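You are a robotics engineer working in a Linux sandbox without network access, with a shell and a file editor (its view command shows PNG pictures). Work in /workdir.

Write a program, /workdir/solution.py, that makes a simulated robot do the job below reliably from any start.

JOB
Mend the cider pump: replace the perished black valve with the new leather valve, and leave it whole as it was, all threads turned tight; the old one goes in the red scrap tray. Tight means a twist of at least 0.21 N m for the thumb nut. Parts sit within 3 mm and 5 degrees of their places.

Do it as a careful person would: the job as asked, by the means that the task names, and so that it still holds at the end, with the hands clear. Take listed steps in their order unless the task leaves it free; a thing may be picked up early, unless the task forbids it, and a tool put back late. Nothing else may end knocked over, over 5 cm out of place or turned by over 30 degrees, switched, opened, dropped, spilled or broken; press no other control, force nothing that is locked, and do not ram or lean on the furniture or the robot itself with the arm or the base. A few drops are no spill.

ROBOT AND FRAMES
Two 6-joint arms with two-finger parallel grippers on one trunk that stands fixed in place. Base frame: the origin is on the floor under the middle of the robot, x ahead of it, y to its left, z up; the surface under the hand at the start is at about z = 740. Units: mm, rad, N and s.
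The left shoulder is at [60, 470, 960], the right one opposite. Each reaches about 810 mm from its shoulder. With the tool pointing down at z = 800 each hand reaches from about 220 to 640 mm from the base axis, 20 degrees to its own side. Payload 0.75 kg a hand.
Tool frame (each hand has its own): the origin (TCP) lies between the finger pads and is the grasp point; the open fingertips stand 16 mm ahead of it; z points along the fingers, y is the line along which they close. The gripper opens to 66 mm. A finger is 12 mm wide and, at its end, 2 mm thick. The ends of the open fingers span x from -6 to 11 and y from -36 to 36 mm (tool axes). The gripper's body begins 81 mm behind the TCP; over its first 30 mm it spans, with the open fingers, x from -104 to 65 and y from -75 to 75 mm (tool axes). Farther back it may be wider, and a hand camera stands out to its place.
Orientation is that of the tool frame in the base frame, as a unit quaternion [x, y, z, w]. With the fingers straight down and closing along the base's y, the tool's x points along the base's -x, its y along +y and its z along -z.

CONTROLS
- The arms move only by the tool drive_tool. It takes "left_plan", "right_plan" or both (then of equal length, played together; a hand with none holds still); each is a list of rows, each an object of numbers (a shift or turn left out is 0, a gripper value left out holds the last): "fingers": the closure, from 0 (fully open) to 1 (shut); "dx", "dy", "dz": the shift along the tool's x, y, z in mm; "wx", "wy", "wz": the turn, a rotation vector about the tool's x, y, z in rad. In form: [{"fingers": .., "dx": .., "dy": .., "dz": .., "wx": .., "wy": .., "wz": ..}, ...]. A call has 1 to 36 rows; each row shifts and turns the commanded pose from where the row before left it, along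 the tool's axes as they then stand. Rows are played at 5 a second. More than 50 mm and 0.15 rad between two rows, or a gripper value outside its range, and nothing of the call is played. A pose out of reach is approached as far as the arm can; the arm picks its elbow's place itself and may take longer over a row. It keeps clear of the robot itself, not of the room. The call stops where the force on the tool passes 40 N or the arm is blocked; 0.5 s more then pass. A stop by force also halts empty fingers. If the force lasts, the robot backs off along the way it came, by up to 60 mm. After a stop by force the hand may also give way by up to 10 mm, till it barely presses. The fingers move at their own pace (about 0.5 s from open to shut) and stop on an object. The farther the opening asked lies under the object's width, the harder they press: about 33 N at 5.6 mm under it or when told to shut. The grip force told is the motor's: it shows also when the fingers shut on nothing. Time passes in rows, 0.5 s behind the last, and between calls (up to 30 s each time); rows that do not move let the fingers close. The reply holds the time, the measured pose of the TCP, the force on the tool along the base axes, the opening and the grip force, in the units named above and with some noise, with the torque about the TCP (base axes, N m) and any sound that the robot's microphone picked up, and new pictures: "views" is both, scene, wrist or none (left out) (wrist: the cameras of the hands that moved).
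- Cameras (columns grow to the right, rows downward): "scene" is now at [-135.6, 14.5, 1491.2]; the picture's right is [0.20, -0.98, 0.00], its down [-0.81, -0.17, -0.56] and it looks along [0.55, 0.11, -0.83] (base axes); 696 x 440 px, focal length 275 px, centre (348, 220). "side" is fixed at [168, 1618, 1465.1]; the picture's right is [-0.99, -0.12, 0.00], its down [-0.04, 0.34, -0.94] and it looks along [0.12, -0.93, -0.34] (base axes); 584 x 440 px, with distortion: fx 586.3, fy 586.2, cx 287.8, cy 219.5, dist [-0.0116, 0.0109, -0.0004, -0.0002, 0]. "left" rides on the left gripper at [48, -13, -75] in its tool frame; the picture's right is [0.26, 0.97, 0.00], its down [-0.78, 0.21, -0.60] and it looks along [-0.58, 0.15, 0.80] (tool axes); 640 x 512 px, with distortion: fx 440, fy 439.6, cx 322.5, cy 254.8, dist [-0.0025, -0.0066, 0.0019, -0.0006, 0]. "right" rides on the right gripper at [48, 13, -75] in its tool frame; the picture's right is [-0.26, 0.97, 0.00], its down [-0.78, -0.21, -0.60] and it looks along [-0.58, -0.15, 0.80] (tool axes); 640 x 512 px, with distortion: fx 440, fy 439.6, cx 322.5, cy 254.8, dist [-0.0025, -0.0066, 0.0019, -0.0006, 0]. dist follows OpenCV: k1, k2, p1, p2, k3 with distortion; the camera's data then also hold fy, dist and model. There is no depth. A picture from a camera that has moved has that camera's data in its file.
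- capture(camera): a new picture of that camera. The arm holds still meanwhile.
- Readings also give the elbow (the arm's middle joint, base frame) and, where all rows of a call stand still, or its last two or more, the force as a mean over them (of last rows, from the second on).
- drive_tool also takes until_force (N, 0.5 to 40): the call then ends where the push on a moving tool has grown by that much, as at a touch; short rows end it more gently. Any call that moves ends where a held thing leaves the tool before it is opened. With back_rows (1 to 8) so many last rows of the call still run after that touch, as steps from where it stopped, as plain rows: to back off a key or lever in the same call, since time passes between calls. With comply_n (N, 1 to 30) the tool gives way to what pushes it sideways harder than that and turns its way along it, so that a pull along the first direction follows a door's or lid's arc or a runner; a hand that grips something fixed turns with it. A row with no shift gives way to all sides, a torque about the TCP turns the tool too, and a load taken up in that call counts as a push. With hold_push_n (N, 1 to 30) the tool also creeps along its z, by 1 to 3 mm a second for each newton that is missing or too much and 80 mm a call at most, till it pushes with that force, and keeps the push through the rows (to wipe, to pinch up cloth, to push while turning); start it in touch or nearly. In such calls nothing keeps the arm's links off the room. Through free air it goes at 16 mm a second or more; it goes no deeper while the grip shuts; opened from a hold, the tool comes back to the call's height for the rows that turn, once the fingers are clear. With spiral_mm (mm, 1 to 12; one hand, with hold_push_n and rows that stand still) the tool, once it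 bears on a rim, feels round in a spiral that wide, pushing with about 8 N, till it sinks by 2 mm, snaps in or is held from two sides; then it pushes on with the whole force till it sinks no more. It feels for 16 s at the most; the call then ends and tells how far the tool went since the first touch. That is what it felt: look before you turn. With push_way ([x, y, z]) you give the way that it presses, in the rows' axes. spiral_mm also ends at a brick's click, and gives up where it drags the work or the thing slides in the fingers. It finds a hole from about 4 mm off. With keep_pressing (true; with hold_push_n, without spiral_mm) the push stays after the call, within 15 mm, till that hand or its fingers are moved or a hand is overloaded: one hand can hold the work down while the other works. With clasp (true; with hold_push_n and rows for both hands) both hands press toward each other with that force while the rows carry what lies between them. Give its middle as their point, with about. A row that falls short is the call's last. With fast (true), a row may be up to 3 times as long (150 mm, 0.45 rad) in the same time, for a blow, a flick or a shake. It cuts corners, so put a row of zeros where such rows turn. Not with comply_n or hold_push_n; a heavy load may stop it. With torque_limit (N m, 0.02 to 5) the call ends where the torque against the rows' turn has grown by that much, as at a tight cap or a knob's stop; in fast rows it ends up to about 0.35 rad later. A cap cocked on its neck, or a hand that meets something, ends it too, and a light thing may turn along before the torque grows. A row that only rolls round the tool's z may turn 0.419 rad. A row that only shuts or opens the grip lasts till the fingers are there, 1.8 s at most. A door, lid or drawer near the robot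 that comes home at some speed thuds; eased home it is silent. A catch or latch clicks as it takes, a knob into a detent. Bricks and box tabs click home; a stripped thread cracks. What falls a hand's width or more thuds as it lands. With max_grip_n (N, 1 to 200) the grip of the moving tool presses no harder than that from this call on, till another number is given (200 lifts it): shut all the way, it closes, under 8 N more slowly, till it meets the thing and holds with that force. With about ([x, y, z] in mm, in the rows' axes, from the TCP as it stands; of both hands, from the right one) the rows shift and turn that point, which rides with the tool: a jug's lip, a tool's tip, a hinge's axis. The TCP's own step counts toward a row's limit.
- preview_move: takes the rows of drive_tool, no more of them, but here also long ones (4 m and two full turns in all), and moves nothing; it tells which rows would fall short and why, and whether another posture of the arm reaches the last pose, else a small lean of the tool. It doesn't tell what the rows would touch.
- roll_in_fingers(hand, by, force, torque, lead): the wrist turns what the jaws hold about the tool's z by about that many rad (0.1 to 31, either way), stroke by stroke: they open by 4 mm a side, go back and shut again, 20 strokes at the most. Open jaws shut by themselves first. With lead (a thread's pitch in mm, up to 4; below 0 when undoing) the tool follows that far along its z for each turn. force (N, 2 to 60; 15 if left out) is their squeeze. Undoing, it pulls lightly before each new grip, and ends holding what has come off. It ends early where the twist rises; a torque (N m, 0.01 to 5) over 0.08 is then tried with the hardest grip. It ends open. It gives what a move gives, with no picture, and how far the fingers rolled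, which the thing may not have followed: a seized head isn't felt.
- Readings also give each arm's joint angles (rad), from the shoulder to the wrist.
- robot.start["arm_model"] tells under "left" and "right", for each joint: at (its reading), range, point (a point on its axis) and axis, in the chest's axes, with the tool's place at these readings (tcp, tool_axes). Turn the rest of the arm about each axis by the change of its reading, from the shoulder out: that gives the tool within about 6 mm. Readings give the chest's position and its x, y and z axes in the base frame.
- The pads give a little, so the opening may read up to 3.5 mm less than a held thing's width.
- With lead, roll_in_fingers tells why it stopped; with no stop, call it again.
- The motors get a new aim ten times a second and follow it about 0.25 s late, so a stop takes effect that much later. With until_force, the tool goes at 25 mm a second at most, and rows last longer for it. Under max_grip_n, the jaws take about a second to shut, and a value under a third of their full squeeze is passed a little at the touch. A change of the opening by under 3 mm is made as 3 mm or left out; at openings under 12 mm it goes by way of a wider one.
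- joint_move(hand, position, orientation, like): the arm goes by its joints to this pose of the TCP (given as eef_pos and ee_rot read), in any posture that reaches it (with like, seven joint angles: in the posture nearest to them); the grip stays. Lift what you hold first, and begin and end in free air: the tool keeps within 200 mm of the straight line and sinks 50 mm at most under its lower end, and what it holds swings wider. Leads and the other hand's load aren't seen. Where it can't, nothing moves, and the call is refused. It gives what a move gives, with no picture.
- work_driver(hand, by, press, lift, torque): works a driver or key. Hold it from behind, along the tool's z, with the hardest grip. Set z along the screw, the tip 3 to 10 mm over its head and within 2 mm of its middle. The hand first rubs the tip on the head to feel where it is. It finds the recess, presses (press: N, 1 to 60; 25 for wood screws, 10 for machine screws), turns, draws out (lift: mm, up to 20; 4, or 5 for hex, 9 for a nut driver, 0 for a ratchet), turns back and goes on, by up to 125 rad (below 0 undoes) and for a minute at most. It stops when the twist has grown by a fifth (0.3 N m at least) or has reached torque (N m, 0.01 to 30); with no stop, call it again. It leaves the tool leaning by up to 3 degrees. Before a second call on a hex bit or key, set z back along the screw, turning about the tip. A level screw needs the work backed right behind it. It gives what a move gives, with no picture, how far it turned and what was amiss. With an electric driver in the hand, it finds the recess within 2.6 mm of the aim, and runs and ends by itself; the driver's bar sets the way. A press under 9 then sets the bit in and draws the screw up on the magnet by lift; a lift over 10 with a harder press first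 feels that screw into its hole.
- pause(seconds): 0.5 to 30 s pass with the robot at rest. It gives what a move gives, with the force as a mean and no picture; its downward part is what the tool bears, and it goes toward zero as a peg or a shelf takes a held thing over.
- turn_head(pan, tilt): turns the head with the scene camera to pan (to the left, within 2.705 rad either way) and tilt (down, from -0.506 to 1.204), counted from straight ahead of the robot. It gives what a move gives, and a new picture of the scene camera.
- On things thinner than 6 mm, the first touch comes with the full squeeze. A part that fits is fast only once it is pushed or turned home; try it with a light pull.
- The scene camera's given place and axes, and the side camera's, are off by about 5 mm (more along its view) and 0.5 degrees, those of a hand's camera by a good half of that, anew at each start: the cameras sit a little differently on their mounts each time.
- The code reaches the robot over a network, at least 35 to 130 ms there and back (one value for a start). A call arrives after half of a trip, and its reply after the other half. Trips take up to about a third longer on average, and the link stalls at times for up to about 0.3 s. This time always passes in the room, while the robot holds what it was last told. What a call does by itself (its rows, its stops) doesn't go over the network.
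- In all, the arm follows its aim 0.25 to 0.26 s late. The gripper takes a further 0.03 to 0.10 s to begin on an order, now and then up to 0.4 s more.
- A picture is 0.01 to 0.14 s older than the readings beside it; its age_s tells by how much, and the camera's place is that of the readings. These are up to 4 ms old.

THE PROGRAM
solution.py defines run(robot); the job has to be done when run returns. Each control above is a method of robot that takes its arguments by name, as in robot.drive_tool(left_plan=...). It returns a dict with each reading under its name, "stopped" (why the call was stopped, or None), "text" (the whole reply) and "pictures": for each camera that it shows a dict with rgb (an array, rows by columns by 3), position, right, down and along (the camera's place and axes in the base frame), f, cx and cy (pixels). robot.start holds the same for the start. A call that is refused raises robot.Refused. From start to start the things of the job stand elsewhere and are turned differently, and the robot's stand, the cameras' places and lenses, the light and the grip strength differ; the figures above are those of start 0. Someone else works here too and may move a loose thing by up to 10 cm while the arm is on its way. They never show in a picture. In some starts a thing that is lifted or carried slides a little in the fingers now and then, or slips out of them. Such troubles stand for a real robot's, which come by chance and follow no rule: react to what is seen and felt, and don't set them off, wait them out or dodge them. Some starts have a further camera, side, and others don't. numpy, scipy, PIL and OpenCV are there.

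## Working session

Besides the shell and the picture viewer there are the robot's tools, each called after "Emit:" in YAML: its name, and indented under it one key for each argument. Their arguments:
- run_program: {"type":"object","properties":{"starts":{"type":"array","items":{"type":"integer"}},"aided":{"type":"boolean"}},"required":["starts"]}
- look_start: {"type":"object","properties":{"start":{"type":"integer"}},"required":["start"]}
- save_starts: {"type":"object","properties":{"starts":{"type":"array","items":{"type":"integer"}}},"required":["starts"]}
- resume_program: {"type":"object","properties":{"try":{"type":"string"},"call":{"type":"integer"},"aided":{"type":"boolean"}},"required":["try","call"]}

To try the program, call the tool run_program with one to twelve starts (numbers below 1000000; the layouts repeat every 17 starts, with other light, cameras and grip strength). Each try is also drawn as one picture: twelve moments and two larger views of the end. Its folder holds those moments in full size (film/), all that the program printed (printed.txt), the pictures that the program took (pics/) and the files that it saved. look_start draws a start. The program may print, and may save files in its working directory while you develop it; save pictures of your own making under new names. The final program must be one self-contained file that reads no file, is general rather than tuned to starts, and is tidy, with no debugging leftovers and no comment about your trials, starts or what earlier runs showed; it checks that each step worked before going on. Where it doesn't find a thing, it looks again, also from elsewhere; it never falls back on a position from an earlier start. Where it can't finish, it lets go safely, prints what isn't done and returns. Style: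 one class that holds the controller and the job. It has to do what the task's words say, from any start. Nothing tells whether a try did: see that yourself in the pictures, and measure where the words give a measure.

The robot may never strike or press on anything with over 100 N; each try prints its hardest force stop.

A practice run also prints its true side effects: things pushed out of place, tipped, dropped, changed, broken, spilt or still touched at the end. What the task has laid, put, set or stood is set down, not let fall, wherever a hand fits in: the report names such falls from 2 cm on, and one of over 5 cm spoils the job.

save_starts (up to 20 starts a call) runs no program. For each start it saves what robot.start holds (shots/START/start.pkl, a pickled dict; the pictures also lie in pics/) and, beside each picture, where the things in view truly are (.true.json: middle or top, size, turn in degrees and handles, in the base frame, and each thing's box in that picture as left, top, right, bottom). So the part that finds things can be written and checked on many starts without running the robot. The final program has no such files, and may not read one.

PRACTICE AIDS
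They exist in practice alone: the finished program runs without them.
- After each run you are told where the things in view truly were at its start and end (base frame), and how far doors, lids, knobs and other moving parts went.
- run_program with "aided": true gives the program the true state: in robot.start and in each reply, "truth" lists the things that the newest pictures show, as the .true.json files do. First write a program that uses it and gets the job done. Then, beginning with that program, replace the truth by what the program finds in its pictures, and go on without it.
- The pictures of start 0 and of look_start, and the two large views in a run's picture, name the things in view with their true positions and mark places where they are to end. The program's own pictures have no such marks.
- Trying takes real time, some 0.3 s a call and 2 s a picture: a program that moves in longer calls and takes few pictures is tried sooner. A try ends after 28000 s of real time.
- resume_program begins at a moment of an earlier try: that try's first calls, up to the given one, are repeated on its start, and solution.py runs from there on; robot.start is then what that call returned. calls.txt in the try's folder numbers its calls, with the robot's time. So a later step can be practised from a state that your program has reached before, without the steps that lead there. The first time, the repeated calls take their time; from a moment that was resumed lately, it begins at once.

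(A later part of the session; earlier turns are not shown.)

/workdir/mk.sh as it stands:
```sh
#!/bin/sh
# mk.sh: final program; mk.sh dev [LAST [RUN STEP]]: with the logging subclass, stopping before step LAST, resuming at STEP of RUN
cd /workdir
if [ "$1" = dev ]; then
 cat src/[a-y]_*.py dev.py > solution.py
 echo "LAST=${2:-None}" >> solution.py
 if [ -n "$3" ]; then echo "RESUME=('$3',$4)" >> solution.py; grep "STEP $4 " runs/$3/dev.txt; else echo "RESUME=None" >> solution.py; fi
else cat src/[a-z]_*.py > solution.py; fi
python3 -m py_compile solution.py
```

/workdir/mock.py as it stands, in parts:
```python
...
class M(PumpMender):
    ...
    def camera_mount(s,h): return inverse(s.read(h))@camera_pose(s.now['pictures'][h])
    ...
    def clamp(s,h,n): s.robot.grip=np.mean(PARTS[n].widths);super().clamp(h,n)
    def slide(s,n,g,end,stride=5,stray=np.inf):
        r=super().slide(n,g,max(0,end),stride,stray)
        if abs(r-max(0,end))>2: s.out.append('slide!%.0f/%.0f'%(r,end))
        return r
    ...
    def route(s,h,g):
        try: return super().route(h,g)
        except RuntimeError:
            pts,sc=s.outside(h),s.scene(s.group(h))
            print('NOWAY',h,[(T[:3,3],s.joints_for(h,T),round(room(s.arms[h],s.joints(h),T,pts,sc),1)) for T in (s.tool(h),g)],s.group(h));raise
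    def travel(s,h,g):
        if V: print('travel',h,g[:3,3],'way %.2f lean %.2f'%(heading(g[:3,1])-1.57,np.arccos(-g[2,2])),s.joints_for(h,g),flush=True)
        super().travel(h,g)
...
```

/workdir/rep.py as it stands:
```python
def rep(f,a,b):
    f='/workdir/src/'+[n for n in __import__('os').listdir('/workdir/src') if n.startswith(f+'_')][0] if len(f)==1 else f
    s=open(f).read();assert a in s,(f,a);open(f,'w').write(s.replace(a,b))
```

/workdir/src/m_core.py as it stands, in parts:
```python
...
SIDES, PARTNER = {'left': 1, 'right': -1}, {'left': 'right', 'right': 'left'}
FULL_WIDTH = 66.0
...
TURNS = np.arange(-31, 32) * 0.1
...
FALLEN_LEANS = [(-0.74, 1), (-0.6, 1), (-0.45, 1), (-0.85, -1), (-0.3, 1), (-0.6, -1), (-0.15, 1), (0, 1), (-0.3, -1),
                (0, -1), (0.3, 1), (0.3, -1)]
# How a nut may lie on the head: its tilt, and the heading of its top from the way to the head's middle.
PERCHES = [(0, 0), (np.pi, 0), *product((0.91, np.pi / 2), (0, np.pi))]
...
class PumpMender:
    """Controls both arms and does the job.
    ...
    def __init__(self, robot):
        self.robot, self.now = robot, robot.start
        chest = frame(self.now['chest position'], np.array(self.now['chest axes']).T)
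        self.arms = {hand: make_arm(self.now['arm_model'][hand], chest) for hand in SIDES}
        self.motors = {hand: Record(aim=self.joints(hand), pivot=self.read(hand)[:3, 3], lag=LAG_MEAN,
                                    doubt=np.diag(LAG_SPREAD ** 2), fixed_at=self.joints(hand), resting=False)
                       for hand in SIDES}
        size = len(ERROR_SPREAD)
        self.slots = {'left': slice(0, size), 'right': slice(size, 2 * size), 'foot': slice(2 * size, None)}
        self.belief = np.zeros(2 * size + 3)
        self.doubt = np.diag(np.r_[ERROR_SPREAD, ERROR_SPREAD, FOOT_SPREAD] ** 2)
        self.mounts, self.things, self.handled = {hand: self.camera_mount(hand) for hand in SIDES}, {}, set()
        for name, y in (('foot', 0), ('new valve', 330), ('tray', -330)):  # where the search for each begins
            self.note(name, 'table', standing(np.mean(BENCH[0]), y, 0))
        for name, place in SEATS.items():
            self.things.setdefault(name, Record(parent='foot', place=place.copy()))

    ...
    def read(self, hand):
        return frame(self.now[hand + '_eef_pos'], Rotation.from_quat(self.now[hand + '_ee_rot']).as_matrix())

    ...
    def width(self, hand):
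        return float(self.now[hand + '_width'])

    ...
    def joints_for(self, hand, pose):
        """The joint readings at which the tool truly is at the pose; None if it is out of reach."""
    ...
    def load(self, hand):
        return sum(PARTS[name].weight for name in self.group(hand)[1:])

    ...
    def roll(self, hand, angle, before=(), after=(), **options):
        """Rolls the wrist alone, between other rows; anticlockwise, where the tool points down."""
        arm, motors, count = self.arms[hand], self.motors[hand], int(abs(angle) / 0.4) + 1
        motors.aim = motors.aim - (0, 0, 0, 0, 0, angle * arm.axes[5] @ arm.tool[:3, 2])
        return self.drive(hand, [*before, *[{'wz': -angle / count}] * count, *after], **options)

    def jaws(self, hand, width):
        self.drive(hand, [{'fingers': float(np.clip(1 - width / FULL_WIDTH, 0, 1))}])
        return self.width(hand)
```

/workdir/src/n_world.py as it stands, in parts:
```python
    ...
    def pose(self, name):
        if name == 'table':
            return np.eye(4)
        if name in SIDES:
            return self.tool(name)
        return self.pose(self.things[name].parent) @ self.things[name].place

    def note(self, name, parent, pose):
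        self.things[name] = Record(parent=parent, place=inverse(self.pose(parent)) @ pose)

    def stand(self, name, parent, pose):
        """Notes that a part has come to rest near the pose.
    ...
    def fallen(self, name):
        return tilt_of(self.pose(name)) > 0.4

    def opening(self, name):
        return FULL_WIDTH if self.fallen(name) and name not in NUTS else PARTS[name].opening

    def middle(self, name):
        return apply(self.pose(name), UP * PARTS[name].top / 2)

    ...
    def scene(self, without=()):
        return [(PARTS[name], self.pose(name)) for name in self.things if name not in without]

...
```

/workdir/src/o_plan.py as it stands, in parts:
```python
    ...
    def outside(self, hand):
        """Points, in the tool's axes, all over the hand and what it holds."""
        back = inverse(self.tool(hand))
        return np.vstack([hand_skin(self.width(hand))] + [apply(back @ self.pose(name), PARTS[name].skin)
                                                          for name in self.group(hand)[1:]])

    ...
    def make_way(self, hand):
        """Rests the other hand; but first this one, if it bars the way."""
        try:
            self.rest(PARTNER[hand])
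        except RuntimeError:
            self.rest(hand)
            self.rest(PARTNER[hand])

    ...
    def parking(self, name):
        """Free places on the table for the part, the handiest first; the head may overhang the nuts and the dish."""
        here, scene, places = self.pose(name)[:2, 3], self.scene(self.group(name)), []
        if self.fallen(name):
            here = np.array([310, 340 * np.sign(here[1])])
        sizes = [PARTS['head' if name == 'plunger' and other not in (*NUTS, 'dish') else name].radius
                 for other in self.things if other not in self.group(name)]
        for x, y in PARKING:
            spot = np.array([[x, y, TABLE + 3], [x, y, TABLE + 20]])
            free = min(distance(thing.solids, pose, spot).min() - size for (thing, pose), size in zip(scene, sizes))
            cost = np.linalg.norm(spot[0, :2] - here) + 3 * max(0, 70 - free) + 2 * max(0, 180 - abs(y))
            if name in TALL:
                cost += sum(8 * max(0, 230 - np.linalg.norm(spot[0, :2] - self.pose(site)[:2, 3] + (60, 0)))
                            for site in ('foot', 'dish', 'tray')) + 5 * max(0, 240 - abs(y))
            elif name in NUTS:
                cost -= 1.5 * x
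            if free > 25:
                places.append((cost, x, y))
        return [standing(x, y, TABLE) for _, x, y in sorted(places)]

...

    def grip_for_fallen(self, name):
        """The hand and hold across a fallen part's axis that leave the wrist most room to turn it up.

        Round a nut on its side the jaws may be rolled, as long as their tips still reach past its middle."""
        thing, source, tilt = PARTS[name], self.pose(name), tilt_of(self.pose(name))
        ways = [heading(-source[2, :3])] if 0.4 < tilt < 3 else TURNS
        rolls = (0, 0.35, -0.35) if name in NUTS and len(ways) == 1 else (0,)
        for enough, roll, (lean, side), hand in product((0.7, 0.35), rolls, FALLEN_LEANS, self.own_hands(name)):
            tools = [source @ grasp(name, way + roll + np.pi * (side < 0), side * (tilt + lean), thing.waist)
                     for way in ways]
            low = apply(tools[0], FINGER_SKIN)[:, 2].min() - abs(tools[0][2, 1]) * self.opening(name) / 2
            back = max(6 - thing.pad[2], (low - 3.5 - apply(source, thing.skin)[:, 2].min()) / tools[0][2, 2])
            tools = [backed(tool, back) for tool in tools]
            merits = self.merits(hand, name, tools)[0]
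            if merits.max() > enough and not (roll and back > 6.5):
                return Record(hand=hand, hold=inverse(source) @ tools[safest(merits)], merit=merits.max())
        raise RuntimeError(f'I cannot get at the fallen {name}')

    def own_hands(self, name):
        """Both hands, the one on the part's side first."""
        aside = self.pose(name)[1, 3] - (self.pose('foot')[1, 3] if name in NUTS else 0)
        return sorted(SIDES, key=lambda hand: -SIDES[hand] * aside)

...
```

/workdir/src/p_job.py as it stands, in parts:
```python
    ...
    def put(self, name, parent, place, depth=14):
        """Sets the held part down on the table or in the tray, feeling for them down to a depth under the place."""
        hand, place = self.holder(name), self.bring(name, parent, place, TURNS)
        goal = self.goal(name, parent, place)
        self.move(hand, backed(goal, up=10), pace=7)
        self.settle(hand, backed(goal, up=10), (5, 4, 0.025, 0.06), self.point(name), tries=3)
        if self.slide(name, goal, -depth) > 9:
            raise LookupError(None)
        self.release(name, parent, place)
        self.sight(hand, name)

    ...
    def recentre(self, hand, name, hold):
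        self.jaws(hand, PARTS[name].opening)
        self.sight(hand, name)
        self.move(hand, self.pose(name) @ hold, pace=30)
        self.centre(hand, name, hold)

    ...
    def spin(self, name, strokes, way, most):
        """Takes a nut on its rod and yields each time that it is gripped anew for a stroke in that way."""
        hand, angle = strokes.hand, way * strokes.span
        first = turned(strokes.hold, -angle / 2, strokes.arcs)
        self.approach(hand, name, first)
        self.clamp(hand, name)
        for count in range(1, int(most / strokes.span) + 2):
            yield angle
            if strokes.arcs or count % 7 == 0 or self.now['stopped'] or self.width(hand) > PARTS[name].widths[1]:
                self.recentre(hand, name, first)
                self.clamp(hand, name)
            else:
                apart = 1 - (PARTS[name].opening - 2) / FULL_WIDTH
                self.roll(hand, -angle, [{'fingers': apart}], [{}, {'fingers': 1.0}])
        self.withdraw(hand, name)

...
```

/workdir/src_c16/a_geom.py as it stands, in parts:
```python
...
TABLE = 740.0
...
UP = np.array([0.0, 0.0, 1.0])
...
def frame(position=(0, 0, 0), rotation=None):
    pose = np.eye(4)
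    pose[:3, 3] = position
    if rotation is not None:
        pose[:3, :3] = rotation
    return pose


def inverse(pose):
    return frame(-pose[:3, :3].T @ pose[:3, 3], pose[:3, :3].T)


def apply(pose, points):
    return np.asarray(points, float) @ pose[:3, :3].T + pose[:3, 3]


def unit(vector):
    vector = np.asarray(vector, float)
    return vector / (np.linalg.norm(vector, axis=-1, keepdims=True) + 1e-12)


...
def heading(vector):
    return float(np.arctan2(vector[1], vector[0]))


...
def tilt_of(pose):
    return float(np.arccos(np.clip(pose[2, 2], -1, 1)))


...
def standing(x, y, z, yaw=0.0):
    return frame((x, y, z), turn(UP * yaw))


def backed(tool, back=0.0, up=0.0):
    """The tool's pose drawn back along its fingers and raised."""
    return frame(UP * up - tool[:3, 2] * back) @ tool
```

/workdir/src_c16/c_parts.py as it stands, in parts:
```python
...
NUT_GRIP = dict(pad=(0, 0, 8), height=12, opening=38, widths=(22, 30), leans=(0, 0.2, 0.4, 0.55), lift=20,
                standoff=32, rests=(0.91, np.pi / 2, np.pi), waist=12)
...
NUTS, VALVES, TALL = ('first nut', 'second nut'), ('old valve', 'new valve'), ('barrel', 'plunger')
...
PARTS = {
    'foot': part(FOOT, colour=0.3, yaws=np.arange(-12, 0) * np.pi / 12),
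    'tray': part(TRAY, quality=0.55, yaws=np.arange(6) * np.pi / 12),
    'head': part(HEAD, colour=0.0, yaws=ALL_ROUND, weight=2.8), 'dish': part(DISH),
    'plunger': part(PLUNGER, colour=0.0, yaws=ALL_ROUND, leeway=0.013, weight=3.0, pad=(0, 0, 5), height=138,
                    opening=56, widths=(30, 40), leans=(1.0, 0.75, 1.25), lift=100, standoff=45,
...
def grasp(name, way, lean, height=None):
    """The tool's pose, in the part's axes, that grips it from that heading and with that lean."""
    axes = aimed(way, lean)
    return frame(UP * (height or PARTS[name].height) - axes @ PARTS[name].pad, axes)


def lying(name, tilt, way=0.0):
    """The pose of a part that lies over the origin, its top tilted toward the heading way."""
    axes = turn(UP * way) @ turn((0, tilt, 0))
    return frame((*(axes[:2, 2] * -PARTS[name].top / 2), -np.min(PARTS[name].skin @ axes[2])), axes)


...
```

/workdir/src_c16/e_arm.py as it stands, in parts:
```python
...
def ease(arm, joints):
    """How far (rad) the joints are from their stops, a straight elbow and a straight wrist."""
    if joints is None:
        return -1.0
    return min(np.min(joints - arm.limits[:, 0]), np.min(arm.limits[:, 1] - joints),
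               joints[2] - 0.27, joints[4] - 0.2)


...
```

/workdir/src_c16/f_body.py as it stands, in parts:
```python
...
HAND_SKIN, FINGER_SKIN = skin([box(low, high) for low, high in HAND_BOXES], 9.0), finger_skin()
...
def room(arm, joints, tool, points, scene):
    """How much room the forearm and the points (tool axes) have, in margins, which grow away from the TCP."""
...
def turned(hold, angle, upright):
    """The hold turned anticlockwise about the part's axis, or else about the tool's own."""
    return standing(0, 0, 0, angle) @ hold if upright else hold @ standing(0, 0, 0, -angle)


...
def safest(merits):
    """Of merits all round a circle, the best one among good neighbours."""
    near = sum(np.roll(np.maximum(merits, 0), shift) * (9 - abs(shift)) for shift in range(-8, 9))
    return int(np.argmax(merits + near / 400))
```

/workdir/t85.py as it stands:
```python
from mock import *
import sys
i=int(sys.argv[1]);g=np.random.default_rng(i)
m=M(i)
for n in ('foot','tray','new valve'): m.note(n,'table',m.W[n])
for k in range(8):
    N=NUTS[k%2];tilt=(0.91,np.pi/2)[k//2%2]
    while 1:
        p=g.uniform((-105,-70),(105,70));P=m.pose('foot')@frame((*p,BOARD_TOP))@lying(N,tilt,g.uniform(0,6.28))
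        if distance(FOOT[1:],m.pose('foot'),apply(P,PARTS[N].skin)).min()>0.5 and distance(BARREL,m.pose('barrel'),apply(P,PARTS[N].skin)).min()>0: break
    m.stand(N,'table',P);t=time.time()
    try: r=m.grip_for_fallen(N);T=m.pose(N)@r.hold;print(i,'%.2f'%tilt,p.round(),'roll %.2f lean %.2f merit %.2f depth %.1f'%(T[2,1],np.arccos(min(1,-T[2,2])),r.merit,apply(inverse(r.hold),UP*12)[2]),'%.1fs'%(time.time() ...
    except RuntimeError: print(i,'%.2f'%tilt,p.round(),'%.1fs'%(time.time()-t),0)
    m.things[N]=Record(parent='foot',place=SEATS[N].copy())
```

```bash
cd /workdir && grep -l NOFOLLOW runs/*/dev.txt; grep -h "out of reach" runs/*/dev.txt | cut -c1-220 | sort | uniq -c; sed -n '/def rows_through/,/^$/p' src/e_arm.py; python3 - <<'E'
import pickle,numpy as np,glob
from types import SimpleNamespace
np.set_printoptions(suppress=True,linewidth=200,precision=3)
L=pickle.load(open('runs/051_start16/log.pkl','rb'))
for c in L['calls']:
    if 26<=c['n']<=44 or 160<=c['n']<=180: print(c['n'],c['h'],'rows',c['rows'],'fing' if c['fing'] else '    ','aim-q',(c['aim']-c['q']),'q',c['q'],'w',c['w'],(c['stop'] or '')[:20])
E
ls runs/051_start16; head -c 1500 runs/051_start16/calls.txt | tail -5
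```

```text
runs/042_start10/dev.txt
runs/042_start11/dev.txt
runs/042_start15/dev.txt
runs/042_start18/dev.txt
runs/042_start2/dev.txt
runs/042_start20/dev.txt
runs/042_start22/dev.txt
runs/042_start24/dev.txt
runs/042_start26/dev.txt
runs/042_start30/dev.txt
runs/046_start1/dev.txt
runs/051_start16/dev.txt
      1 left hand out of reach, approached as far as the arm can: row 1 (row 1: the arm would meet the robot's body; short by 3.0 mm and 0.0 rad)
      1 right hand out of reach, approached as far as the arm can: row 1 (row 1: the arm can't take that pose from this posture; short by 0.0 mm and 0.052 rad)
def rows_through(poses):
    steps = [inverse(a) @ b for a, b in zip(poses, poses[1:])]
    return [dict(zip(('dx', 'dy', 'dz', 'wx', 'wy', 'wz'), map(float, np.r_[step[:3, 3], turn_of(step)])))
            for step in steps]

26 right rows 4      aim-q [ 0.001  0.009  0.007  0.003 -0.002 -0.001] q [1.148 0.71  0.963 0.027 1.485 0.914] w 38.0 
27 right rows 2      aim-q [ 0.001 -0.007  0.013  0.    -0.009  0.002] q [1.148 0.71  0.963 0.027 1.487 0.914] w 38.0 
28 right rows 2      aim-q [ 0.001 -0.006  0.013  0.001 -0.009  0.001] q [1.148 0.71  0.964 0.027 1.486 0.914] w 38.0 
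29 right rows 2      aim-q [ 0.001 -0.008  0.018  0.001 -0.012  0.001] q [1.148 0.712 0.961 0.027 1.487 0.914] w 38.0 
30 right rows 2      aim-q [ 0.001 -0.005  0.011 -0.    -0.005 -0.001] q [1.149 0.711 0.964 0.029 1.49  0.916] w 38.0 
31 right rows 2      aim-q [ 0.001 -0.005  0.009  0.001 -0.005  0.003] q [1.148 0.711 0.97  0.022 1.481 0.915] w 38.0 
32 right rows 1      aim-q [ 0.001 -0.007  0.     0.002 -0.004 -0.   ] q [1.148 0.711 0.969 0.022 1.484 0.916] w 38.0 
33 right rows 1 fing aim-q [ 0.001 -0.006 -0.     0.    -0.001 -0.   ] q [1.148 0.71  0.97  0.025 1.481 0.917] w 26.4 
34 right rows 4 fing aim-q [-0.001 -0.007  0.003 -0.001 -0.004 -0.01 ] q [ 1.15   0.711  0.966  0.025  1.484 -0.274] w 25.1 
35 right rows 7 fing aim-q [ 0.    -0.007  0.004  0.001 -0.005  0.001] q [1.149 0.712 0.966 0.024 1.485 0.916] w 27.1 
36 right rows 4 fing aim-q [-0.    -0.007  0.004 -0.001 -0.005 -0.009] q [ 1.15   0.711  0.965  0.025  1.485 -0.274] w 27.1 
37 right rows 7 fing aim-q [-0.001 -0.008  0.     0.001 -0.004  0.006] q [1.15  0.712 0.969 0.024 1.484 0.91 ] w 25.1 
38 right rows 4 fing aim-q [-0.001 -0.01   0.005  0.001 -0.008 -0.007] q [ 1.15   0.714  0.965  0.023  1.488 -0.277] w 25.1 
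39 right rows 7 fing aim-q [ 0.001 -0.009  0.004  0.001 -0.004  0.003] q [1.149 0.713 0.965 0.023 1.484 0.913] w 26.7 
40 right rows 4 fing aim-q [-0.001 -0.009  0.006 -0.001 -0.004 -0.007] q [ 1.151  0.714  0.963  0.025  1.484 -0.276] w 26.7 
41 right rows 7 fing aim-q [-0.001 -0.01   0.008  0.001 -0.011  0.001] q [1.151 0.715 0.962 0.023 1.491 0.915] w 25.7 
42 right rows 4 fing aim-q [-0.001 -0.009  0.007 -0.001 -0.009 -0.007] q [ 1.15   0.714  0.963  0.025  1.489 -0.276] w 25.1 
43 right rows 7 fing aim-q [ 0.    -0.01   0.008  0.003 -0.006  0.001] q [1.149 0.714 0.962 0.022 1.486 0.916] w 26.7 
44 right rows 4 fing aim-q [-0.003 -0.007  0.004  0.001 -0.001 -0.009] q [ 1.152  0.711  0.965  0.024  1.481 -0.275] w 26.7 
160 left rows 11      aim-q [ 0.009 -0.005 -0.003 -0.007  0.004  0.009] q [ 0.371 -0.335  1.93  -0.075  1.578  0.361] w 66.0 
161 right rows 13      aim-q [ 0.001  0.015 -0.018 -0.     0.014 -0.009] q [1.189 0.791 0.692 0.025 1.678 1.038] w 38.3 
163 right rows 3      aim-q [-0.003  0.014 -0.005  0.001  0.011 -0.008] q [1.184 0.794 0.736 0.034 1.627 1.033] w 38.3 
165 right rows 4      aim-q [ 0.001 -0.001  0.001 -0.001  0.009 -0.01 ] q [1.184 0.795 0.788 0.025 1.573 1.041] w 38.3 
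166 right rows 2      aim-q [-0.    -0.003  0.007  0.002  0.002 -0.009] q [1.184 0.793 0.787 0.031 1.582 1.035] w 38.3 
167 right rows 2      aim-q [-0.001 -0.007  0.018  0.002 -0.01  -0.009] q [1.184 0.795 0.782 0.029 1.584 1.035] w 38.3 
168 right rows 2      aim-q [ 0.    -0.004  0.013 -0.002 -0.001 -0.007] q [1.183 0.793 0.785 0.032 1.577 1.034] w 38.3 
169 right rows 2      aim-q [-0.001 -0.005  0.012  0.001 -0.001 -0.009] q [1.184 0.794 0.791 0.031 1.573 1.035] w 38.3 
170 right rows 2      aim-q [-0.    -0.005  0.011  0.    -0.001 -0.008] q [1.184 0.793 0.793 0.031 1.572 1.035] w 38.3 
171 right rows 2      aim-q [-0.    -0.005  0.013 -0.005 -0.003 -0.008] q [1.184 0.793 0.793 0.031 1.572 1.035] w 38.3 
172 right rows 2      aim-q [-0.    -0.005  0.015 -0.007 -0.004 -0.008] q [1.184 0.793 0.793 0.031 1.571 1.035] w 38.3 
173 right rows 1      aim-q [-0.    -0.006  0.005 -0.002  0.    -0.008] q [1.184 0.793 0.791 0.03  1.575 1.035] w 38.3 
174 right rows 1 fing aim-q [-0.002 -0.005  0.005 -0.001 -0.003 -0.008] q [1.186 0.793 0.79  0.029 1.578 1.035] w 25.7 
175 right rows 3 fing aim-q [-0.002 -0.005  0.005  0.002 -0.001 -0.016] q [ 1.186  0.793  0.79   0.026  1.576 -0.058] w 25.7 
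176 right rows 2      aim-q [-0.    -0.017  0.006 -0.003 -0.001 -0.007] q [ 1.185  0.794  0.759  0.027  1.596 -0.059] w 25.7 
177 right rows 2      aim-q [-0.001 -0.005 -0.02   0.002  0.017 -0.008] q [ 1.186  0.794  0.736  0.022  1.623 -0.06 ] w 25.7 
178 right rows 2      aim-q [-0.    -0.006 -0.004  0.005  0.007 -0.008] q [ 1.186  0.794  0.697  0.022  1.654 -0.06 ] w 25.7 
179 right rows 2      aim-q [-0.    -0.006  0.003  0.003  0.005 -0.01 ] q [ 1.186  0.795  0.694  0.024  1.655 -0.059] w 25.7 
180 right rows 2      aim-q [-0.001 -0.003  0.002  0.003 -0.001 -0.007] q [ 1.186  0.794  0.673  0.024  1.677 -0.058] w 25.7 
calls.txt
dev.txt
film
film.png
log.pkl
pics
printed.txt
solution.py
69 129.6 s drive_tool
70 130.3 s drive_tool
71 131.3 s drive_tool
72 132.8 s drive_tool
73 135.6 s drive_t
```

```bash
cd /workdir && ls runs/04[345]_start*/dev.txt | wc -l; ls runs/04[345]_start*/dev.txt | head -40 | tr '\n' ' '; echo; for s in 10 11 15; do grep -B2 -A2 NOFOLLOW runs/042_start$s/dev.txt | cut -c1-150 | head -12; echo; done; grep -B3 -A22 NOFOLLOW runs/046_start1/dev.txt | grep -E "#|reach" | cut -c1-170
```

```text
36
runs/043_start102/dev.txt runs/043_start104/dev.txt runs/043_start105/dev.txt runs/043_start106/dev.txt runs/043_start107/dev.txt runs/043_start109/dev.txt runs/043_start111/dev.txt runs/043_start112/dev.txt runs/043_start114/dev.txt runs/043_start115/dev.txt runs/043_start116/dev.txt runs/043_start118/dev.txt runs/044_start200/dev.txt runs/044_start201/dev.txt runs/044_start202/dev.txt runs/044_start203/dev.txt runs/044_start204/dev.txt runs/044_start205/dev.txt runs/044_start206/dev.txt runs/044_start207/dev.txt runs/044_start208/dev.txt runs/044_start209/dev.txt runs/044_start210/dev.txt runs/044_start211/dev.txt runs/045_start212/dev.txt runs/045_start213/dev.txt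 runs/045_start214/dev.txt runs/045_start215/dev.txt runs/045_start216/dev.txt runs/045_start217/dev.txt runs/045_start218/dev.txt runs/045_start219/dev.txt runs/045_start220/dev.txt runs/045_start221/dev.txt runs/045_start222/dev.txt runs/045_start223/dev.txt 
  #823 t1321 clamp right second nut 25.7 33.2
  #826 STOP stopped in row 3 (right hand): the torque grew by the amount asked; the commanded pose is now the measured one
  #826 t1326 NOFOLLOW time: 1326.0
left_eef_pos: [295.4, 380.7, 1059.8]
left_ee_rot: [0.007, 1.0, -0.012, -0.008]
--
  #852 t1358 clamp left first nut 25.3 33.1
  #855 STOP stopped in row 3 (left hand): the torque grew by the amount asked; the commanded pose is now the measured one
  #855 t1364 NOFOLLOW time: 1364.4
left_eef_pos: [357.4, 22.7, 919.8]
left_ee_rot: [0.703, 0.711, -0.015, -0.009]
--

  #894 t1290 clamp left second nut 26.8 33.0
  #895 STOP stopped in row 2 (left hand): the torque grew by the amount asked; the commanded pose is now the measured one
  #895 t1291 NOFOLLOW time: 1291.3
left_eef_pos: [406.5, 41.8, 916.7]
left_ee_rot: [0.411, 0.912, 0.003, -0.004]

  #1331 t2020 clamp left second nut 25.1 32.8
  #1334 STOP stopped in row 3 (left hand): the torque grew by the amount asked; the commanded pose is now the measured one
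  #1334 t2025 NOFOLLOW time: 2024.7
left_eef_pos: [397.2, 60.6, 916.1]
left_ee_rot: [0.776, 0.63, 0.012, -0.016]
--
  #1402 t2104 clamp left second nut 25.1 33.5
  #1403 STOP stopped in row 2 (left hand): the torque grew by the amount asked; the commanded pose is now the measured one
  #1403 t2104 NOFOLLOW time: 2104.5
left_eef_pos: [397.9, 61.5, 914.7]
left_ee_rot: [0.708, 0.706, 0.011, -0.017]

  #700 t991 went left [206.3 229.7 835.9] off [-7.6  5.2 -5.8] 5s
  #701 t991 v98 new valve ok q0.75 c0.45 n155 d [256.9 240.8 741.4] tilt 0.4 err [-0.4  3.8  1.4] true [250.0, 242.0, 749.0] yaw -93 tilt 0
  #701 t991 discover new valve 40 True tilt 0.00
  #702 t993 NOFOLLOW time: 993.0
left hand out of reach, approached as far as the arm can: row 1 (row 1: the arm would meet the robot's body; short by 3.0 mm and 0.0 rad)
  #702 t993 RECOVER foot ['tion.py", line 2127, in follow', 'tion.py", line 1516, in follow']
  #704 t998 went left [ 341.1   71.4 1033.2] off [-0.3 -0.3  0.8] 3s
```

```bash
cd /workdir && python3 - <<'E'
from rep import rep
rep('p','''            if strokes.arcs or count % 7 == 0 or self.now['stopped'] or self.width(hand) > PARTS[name].widths[1]:
                self.recentre(hand, name, first)
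                self.clamp(hand, name)
            else:
                apart = 1 - (PARTS[name].opening - 2) / FULL_WIDTH
                self.roll(hand, -angle, [{'fingers': apart}], [{}, {'fingers': 1.0}])
''','''            unsure = strokes.arcs or count % 7 == 0 or self.now['stopped'] or self.width(hand) > PARTS[name].widths[1]
            if unsure or self.roll(hand, -angle, [{'fingers': apart}], [{}, {'fingers': 1.0}]):
                self.recentre(hand, name, first)
                self.clamp(hand, name)
''')
rep('p','''        first = turned(strokes.hold, -angle / 2, strokes.arcs)
        self.approach''','''        first, apart = turned(strokes.hold, -angle / 2, strokes.arcs), 1 - (PARTS[name].opening - 2) / FULL_WIDTH
        self.approach''')
rep('p','''        """Sets the held part down on the table or in the tray, feeling for them down to a depth under the place."""''',
'''        """Sets the held part down on the table or in the tray, feeling for them down to a depth under the place.

        A place where it lands too high is shunned; if that happens at several, it is the hand's height that is off."""''')
rep('p','''        if self.slide(name, goal, -depth) > 9:
            raise''','''        if self.slide(name, goal, -depth) > min(9 + 3 * len(self.shunned), 15):
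            self.shunned.append(self.pose(name)[:2, 3])
            raise''')
rep('o','''            if free > 25:
''','''            if free > 25 and all(np.linalg.norm(spot[0, :2] - shunned) > 60 for shunned in self.shunned):
''')
rep('m','''        self.mounts, self.things, self.handled = {hand: self.camera_mount(hand) for hand in SIDES}, {}, set()
''','''        self.mounts = {hand: self.camera_mount(hand) for hand in SIDES}
        self.things, self.handled, self.shunned = {}, set(), []
''')
rep('o','''            tools = [source @ grasp(name, way + roll + np.pi * (side < 0), side * (tilt + lean), thing.waist)
                     for way in ways]
''','''            low_corner = frame((-6 * (name in NUTS and lean * side > 0), 0, 0))
            tools = [source @ grasp(name, way + roll + np.pi * (side < 0), side * (tilt + lean), thing.waist)
                     @ low_corner for way in ways]
''')
rep('o','''        Round a nut on its side the jaws may be rolled, as long as their tips still reach past its middle."""''',
'''        The lower corner of the fingertips has to reach a nut's middle; round one on its side the jaws may be rolled."""''')
E
cat > t86.py <<'E'
from mock import *
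m=M(14)
for n in ('foot','tray','new valve'): m.note(n,'table',m.W[n])
L=pickle.load(open('runs/051_start14/log.pkl','rb'));e=L['log'][51]
m.note('foot','table',e['world']['foot']);N=NUTS[0]
m.stand(N,'table',[f for f in e['fits'] if f[0]==N][-1][2])
g=m.grip_for_fallen(N);T=m.pose(N)@g.hold;print(g.hand,g.merit,T,m.joints_for(g.hand,T))
t=time.time()
try: m.travel(g.hand,backed(T,32));print('ok')
except RuntimeError as x: print(x)
print(time.time()-t)
print(m.arms['right'].limits)
for tilt in (np.pi,):
  m.stand(N,'table',standing(300,-250,TABLE)@lying(N,tilt))
  import itertools
  for fl in list(FALLEN_LEANS):
    old=FALLEN_LEANS[:];FALLEN_LEANS[:]=[fl]
    try:
        g=m.grip_for_fallen(N);T=m.pose(N)@g.hold;c=apply(T,[(-2,0,16.4),(8,0,16.4)])-m.middle(N)*(1,1,0)-UP*TABLE;w=unit(T[:3,2]*(1,1,0)) if fl[0] else T[:3,0]
        print(fl,'corners reach',c@w,'height',c[:,2])
    except RuntimeError: print(fl,'none')
    FALLEN_LEANS[:]=old
E
OMP_NUM_THREADS=1 python3 t86.py; awk 'length>120' src/*.py
```

```text
right 0.7529506712521526 [[ -0.18   0.97  -0.16 393.73]
 [  0.72   0.24   0.65 106.8 ]
 [  0.67   0.    -0.74 914.53]
 [  0.     0.     0.     1.  ]] [0.88 0.95 0.7  0.66 1.09 2.02]
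ok
1.0863876342773438
[[-3.05  3.05]
 [-1.82  1.22]
 [ 0.03  3.11]
 [-3.05  3.05]
 [-1.83  2.2 ]
 [-3.05  3.05]]
(-0.74, 1) corners reach [-0.7   6.69] height [ 3.5  10.24]
(-0.6, 1) corners reach [-0.92  7.34] height [3.5  9.15]
(-0.45, 1) corners reach [-1.16  7.85] height [3.5  7.85]
(-0.85, -1) corners reach [ 6.07 -0.53] height [11.01  3.5 ]
(-0.3, 1) corners reach [-1.41  8.14] height [3.5  6.46]
(-0.6, -1) corners reach [ 7.34 -0.92] height [9.15 3.5 ]
(-0.15, 1) corners reach [-1.69  8.2 ] height [3.5  4.99]
(0, 1) corners reach [-2.  8.] height [3.5 3.5]
(-0.3, -1) corners reach [ 8.14 -1.41] height [6.46 3.5 ]
(0, -1) corners reach [-2.  8.] height [3.5 3.5]
(0.3, 1) corners reach [ 8.14 -1.41] height [6.46 3.5 ]
(0.3, -1) corners reach [-1.41  8.14] height [3.5  6.46]
```

```bash
cd /workdir && cat > t87.py <<'E'
from mock import *
m=M(14)
for n in ('foot','tray','new valve'): m.note(n,'table',m.W[n])
L=pickle.load(open('runs/051_start14/log.pkl','rb'));e=L['log'][51]
st=pickle.loads(L['marks'][2][1]['p'])
m.belief=st['belief']
m.note('foot','table',e['world']['foot']);N=NUTS[0]
m.make_way('left');m.make_way('right')
m.stand(N,'table',[f for f in e['fits'] if f[0]==N][-1][2])
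g=m.grip_for_fallen(N);T=m.pose(N)@g.hold;print(g.hand,g.merit,T,m.joints_for(g.hand,T))
h=g.hand
for w in (38,66):
    m.jaws(h,w);G=backed(T,32)
    print(w,room(m.arms[h],m.joints_for(h,G),G,m.outside(h),m.scene()),ease(m.arms[h],m.joints_for(h,G)))
    t=time.time()
    try: PumpMender.route(m,h,G);print('ok')
    except RuntimeError as x: print(x)
    print(time.time()-t)
pts,sc=m.outside(h),m.scene()
for b,u in ((0,0),(20,0),(50,0),(0,20),(0,50),(70,60),(0,140),(100,0)):
    G2=backed(G,b,u);j=m.joints_for(h,G2);print(b,u,j,None if j is None else (room(m.arms[h],j,G2,pts,sc),ease(m.arms[h],j)))
E
OMP_NUM_THREADS=1 python3 t87.py; sed -n '/#298 t464 DROP/,$p' runs/051_start14/dev.txt | cut -c1-140
```

```text
right 0.7529506712521526 [[ -0.18   0.97  -0.16 393.73]
 [  0.72   0.24   0.65 106.8 ]
 [  0.67   0.    -0.74 914.53]
 [  0.     0.     0.     1.  ]] [0.88 0.99 0.64 0.6  1.15 2.02]
38 0.7529506712521349 0.3229717467205262
I find no clear way for the right hand
9.441370487213135
66 3.0 0.3229717467205262
ok
0.6561288833618164
0 0 [0.85 0.9  0.74 0.61 1.16 1.99] (3.0, np.float64(0.3229717467205262))
20 0 [0.83 0.85 0.79 0.62 1.17 1.97] (3.0, np.float64(0.3738957953304607))
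50 0 [0.8  0.78 0.84 0.62 1.2  1.96] (3.0, np.float64(0.44129399459429086))
0 20 [0.85 0.9  0.68 0.6  1.21 2.03] (3.0, np.float64(0.32641501504369597))
0 50 [0.85 0.91 0.55 0.57 1.3  2.1 ] (3.0, np.float64(0.2808519011665278))
70 60 [0.78 0.78 0.59 0.58 1.42 2.1 ] (3.0, np.float64(0.32303792702080303))
0 140 None None
100 0 [0.74 0.69 0.88 0.63 1.28 1.95] (3.0, np.float64(0.5340701353402624))
  #298 t464 DROP first nut [-52.2  -0.3 173.6]
  #302 t469 RECOVER first nut ['y", line 2200, in notice_slips', 'y", line 1167, in notice_slips']
  #305 t474 went left [ 281.    92.4 1026.9] off [-0.6  0.2 -1.7] 2s
  #306 t474 v50 foot ok q0.84 c0.65 n840 d [1.  0.7 1.1] tilt 0.4 
  #307 t476 went left [ 297.5  138.8 1042.2] off [ 2.   1.8 -0.3] 2s
  #308 t476 v51 foot ok q0.84 c0.64 n806 d [ 0.1 -1.4 -0.5] tilt 0.1 
  #308 t476 v51 first nut ok q0.92 c0.60 n73 d [390.4 119.9 902.8] tilt 52.3 err [0.6 0.7 0.3] true [396.0, 113.0, 908.0] yaw 27 tilt 52
  #308 t476 PERCH True
  #308 t476 take first nut right lean 0.17 merit 0.71 to FALLEN 0.91 way -1.32
  #310 t481 went left [ 300.  380. 1060.] off [-1.1 -0.9 -1.7] 3s
Stopped, as I find no clear way for the right hand. Not done: on
  #312 t492 went right [ 300. -380. 1060.] off [0.1 0.8 1.9] 2s
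```

```bash
cd /workdir && python3 - <<'E'
import re
from rep import rep
s=open('src/o_plan.py').read()
a=s.index('    def grip_for_fallen');b=s.index('    def own_hands')
s=s[:a]+'''    def grip_for_fallen(self, name):
        """The hand and hold across a fallen part's axis that leave the wrist most room to turn it up.

        A nut is low, so whichever corner of the fingertips hangs lowest has to reach its middle."""
        thing, source, tilt = PARTS[name], self.pose(name), tilt_of(self.pose(name))
        ways = [heading(-source[2, :3])] if 0.4 < tilt < 3 else TURNS
        jaws = FALLEN_JAWS if name in NUTS else FALLEN_JAWS[:1]
        for enough, (width, roll), (lean, side), hand in product((0.7, 0.35), jaws, FALLEN_LEANS, self.own_hands(name)):
            self.fallen_opening, corner = width, frame((-6 * (name in NUTS and lean * side > 0), 0, 0))
            tools = [source @ grasp(name, way + roll + np.pi * (side < 0), side * (tilt + lean), thing.waist) @ corner
                     for way in ways]
            low = apply(tools[0], FINGER_SKIN)[:, 2].min() - abs(tools[0][2, 1]) * width / 2
            back = max(6 - thing.pad[2], (low - 3.5 - apply(source, thing.skin)[:, 2].min()) / tools[0][2, 2])
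            tools = [backed(tool, back) for tool in tools]
            merits = self.merits(hand, name, tools)[0]
            if merits.max() > enough and not (roll and back > 6.5):
                return Record(hand=hand, hold=inverse(source) @ tools[safest(merits)], merit=merits.max())
        raise RuntimeError(f'I cannot get at the fallen {name}')

'''+s[b:]
open('src/o_plan.py','w').write(s)
rep('n','return FULL_WIDTH if self.fallen(name) and name not in NUTS else PARTS[name].opening','return self.fallen_opening if self.fallen(name) else PARTS[name].opening')
rep('m','self.things, self.handled, self.shunned = {}, set(), []','self.things, self.handled, self.shunned, self.fallen_opening = {}, set(), [], FULL_WIDTH')
rep('m','''# How a nut may lie on the head''','''# The opening of the jaws and their roll about a fallen part's axis; all but the first are for a nut in a tight place.
FALLEN_JAWS = [(FULL_WIDTH, 0), *product([NUT_GRIP['opening']], (0, 0.35, -0.35))]
# How a nut may lie on the head''')
rep('p',"A place where it lands too high is shunned; if that happens at several, it is the hand's height that is off.","A place where it lands too high is shunned; if several are, it is the hand's own height that is off.")
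E
awk 'length>120' src/*.py; OMP_NUM_THREADS=1 python3 t87.py | head -8; seq 0 16 | OMP_NUM_THREADS=1 xargs -P 2 -n1 python3 t85.py > o1.txt; awk '{n++; d+=$NF} END {print n,d/n}' o1.txt; (OMP_NUM_THREADS=1 python3 mock.py 5 & OMP_NUM_THREADS=1 python3 mock.py 16; wait) | cut -c1-420 | grep -v '^Done'
```

```text
right 0.7584252168100807 [[ -0.18   0.97  -0.16 393.73]
 [  0.72   0.24   0.65 106.8 ]
 [  0.67   0.    -0.74 914.53]
 [  0.     0.     0.     1.  ]] [0.88 0.99 0.64 0.6  1.15 2.02]
38 0.7529506712521349 0.3229717467205262
I find no clear way for the right hand
9.679517984390259
66 3.0 0.3229717467205262
136 0.625
16 [309.  69.] -130 OK sim 1147 cpu 90 views 148 roll 1.1/0.00 >(445,200) >(349,-200) plu:r1.2 m1.0 >(285,-360) bar:r1.2 m1.0 >(413,-440) gua:l0.9 m1.0 >(349,280) old:r0.6 m1.0 new:l0.6 m1.0 eye1.5/0.5+2.4/0.4 gua:l0.9 m1.0 eye1.5/0.5+2.4/0.2 bar:r1.2 m1.0 eye-1.3/0.4+-2.4/0.4 plu:r1.2 m1.0 eye-1.1/0.2+-2.4/0.4 sec:r0.0 m1.0 fir:l0.0 m1.0
5 [375.  69.] -59 OK sim 1167 cpu 104 views 149 roll 1.1/0.00 >(445,200) slide!23/20 >(349,240) plu:l1.0 m1.0 >(285,280) bar:l0.9 m1.0 >(285,440) gua:r0.8 m1.0 >(285,-160) old:r0.6 m1.0 new:l0.6 m1.0 eye1.8/0.4+0.7/0.4 gua:r0.8 m0.9 eye-1.5/0.5+-2.4/0.0 bar:l0.9 m1.0 eye1.8/0.4+0.2/0.4 plu:l1.0 m1.0 eye1.3/0.4+2.2/0.4 sec:l0.0 m1.0 fir:l0.0 m1.0
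```

```bash
cd /workdir && sh mk.sh && cp -r src src_c17 && md5sum solution.py && wc -l solution.py && grep -c '^class ' solution.py && awk 'length>120' solution.py; grep -nE "print\(|open\(|pickle|truth|imwrite|TODO|start [0-9]|trial" solution.py; python3 -m pyflakes solution.py 2>&1 | head; ls -d runs/*start2[34]* | tail -3
```

```text
5366fa95d0bd5f70ccbf0df432199d5c  solution.py
2084 solution.py
1
444:        def misfit(trial):
445:            view.pose = nudged(mount, trial, mount[:3, 3])
446:            return np.r_[((project(view, points) - found) * normals).sum(1)[good], trial / spread]
2070:                print(f'A hand could not be cleared: {trouble}')
2077:                print('Done:', steps.pop(0)[0])
2079:            print(f'Stopped, as {trouble}. Not done:', '; '.join(step[0] for step in steps))
python3.13: No module named pyflakes
runs/047_start233
runs/047_start234
runs/047_start235
```

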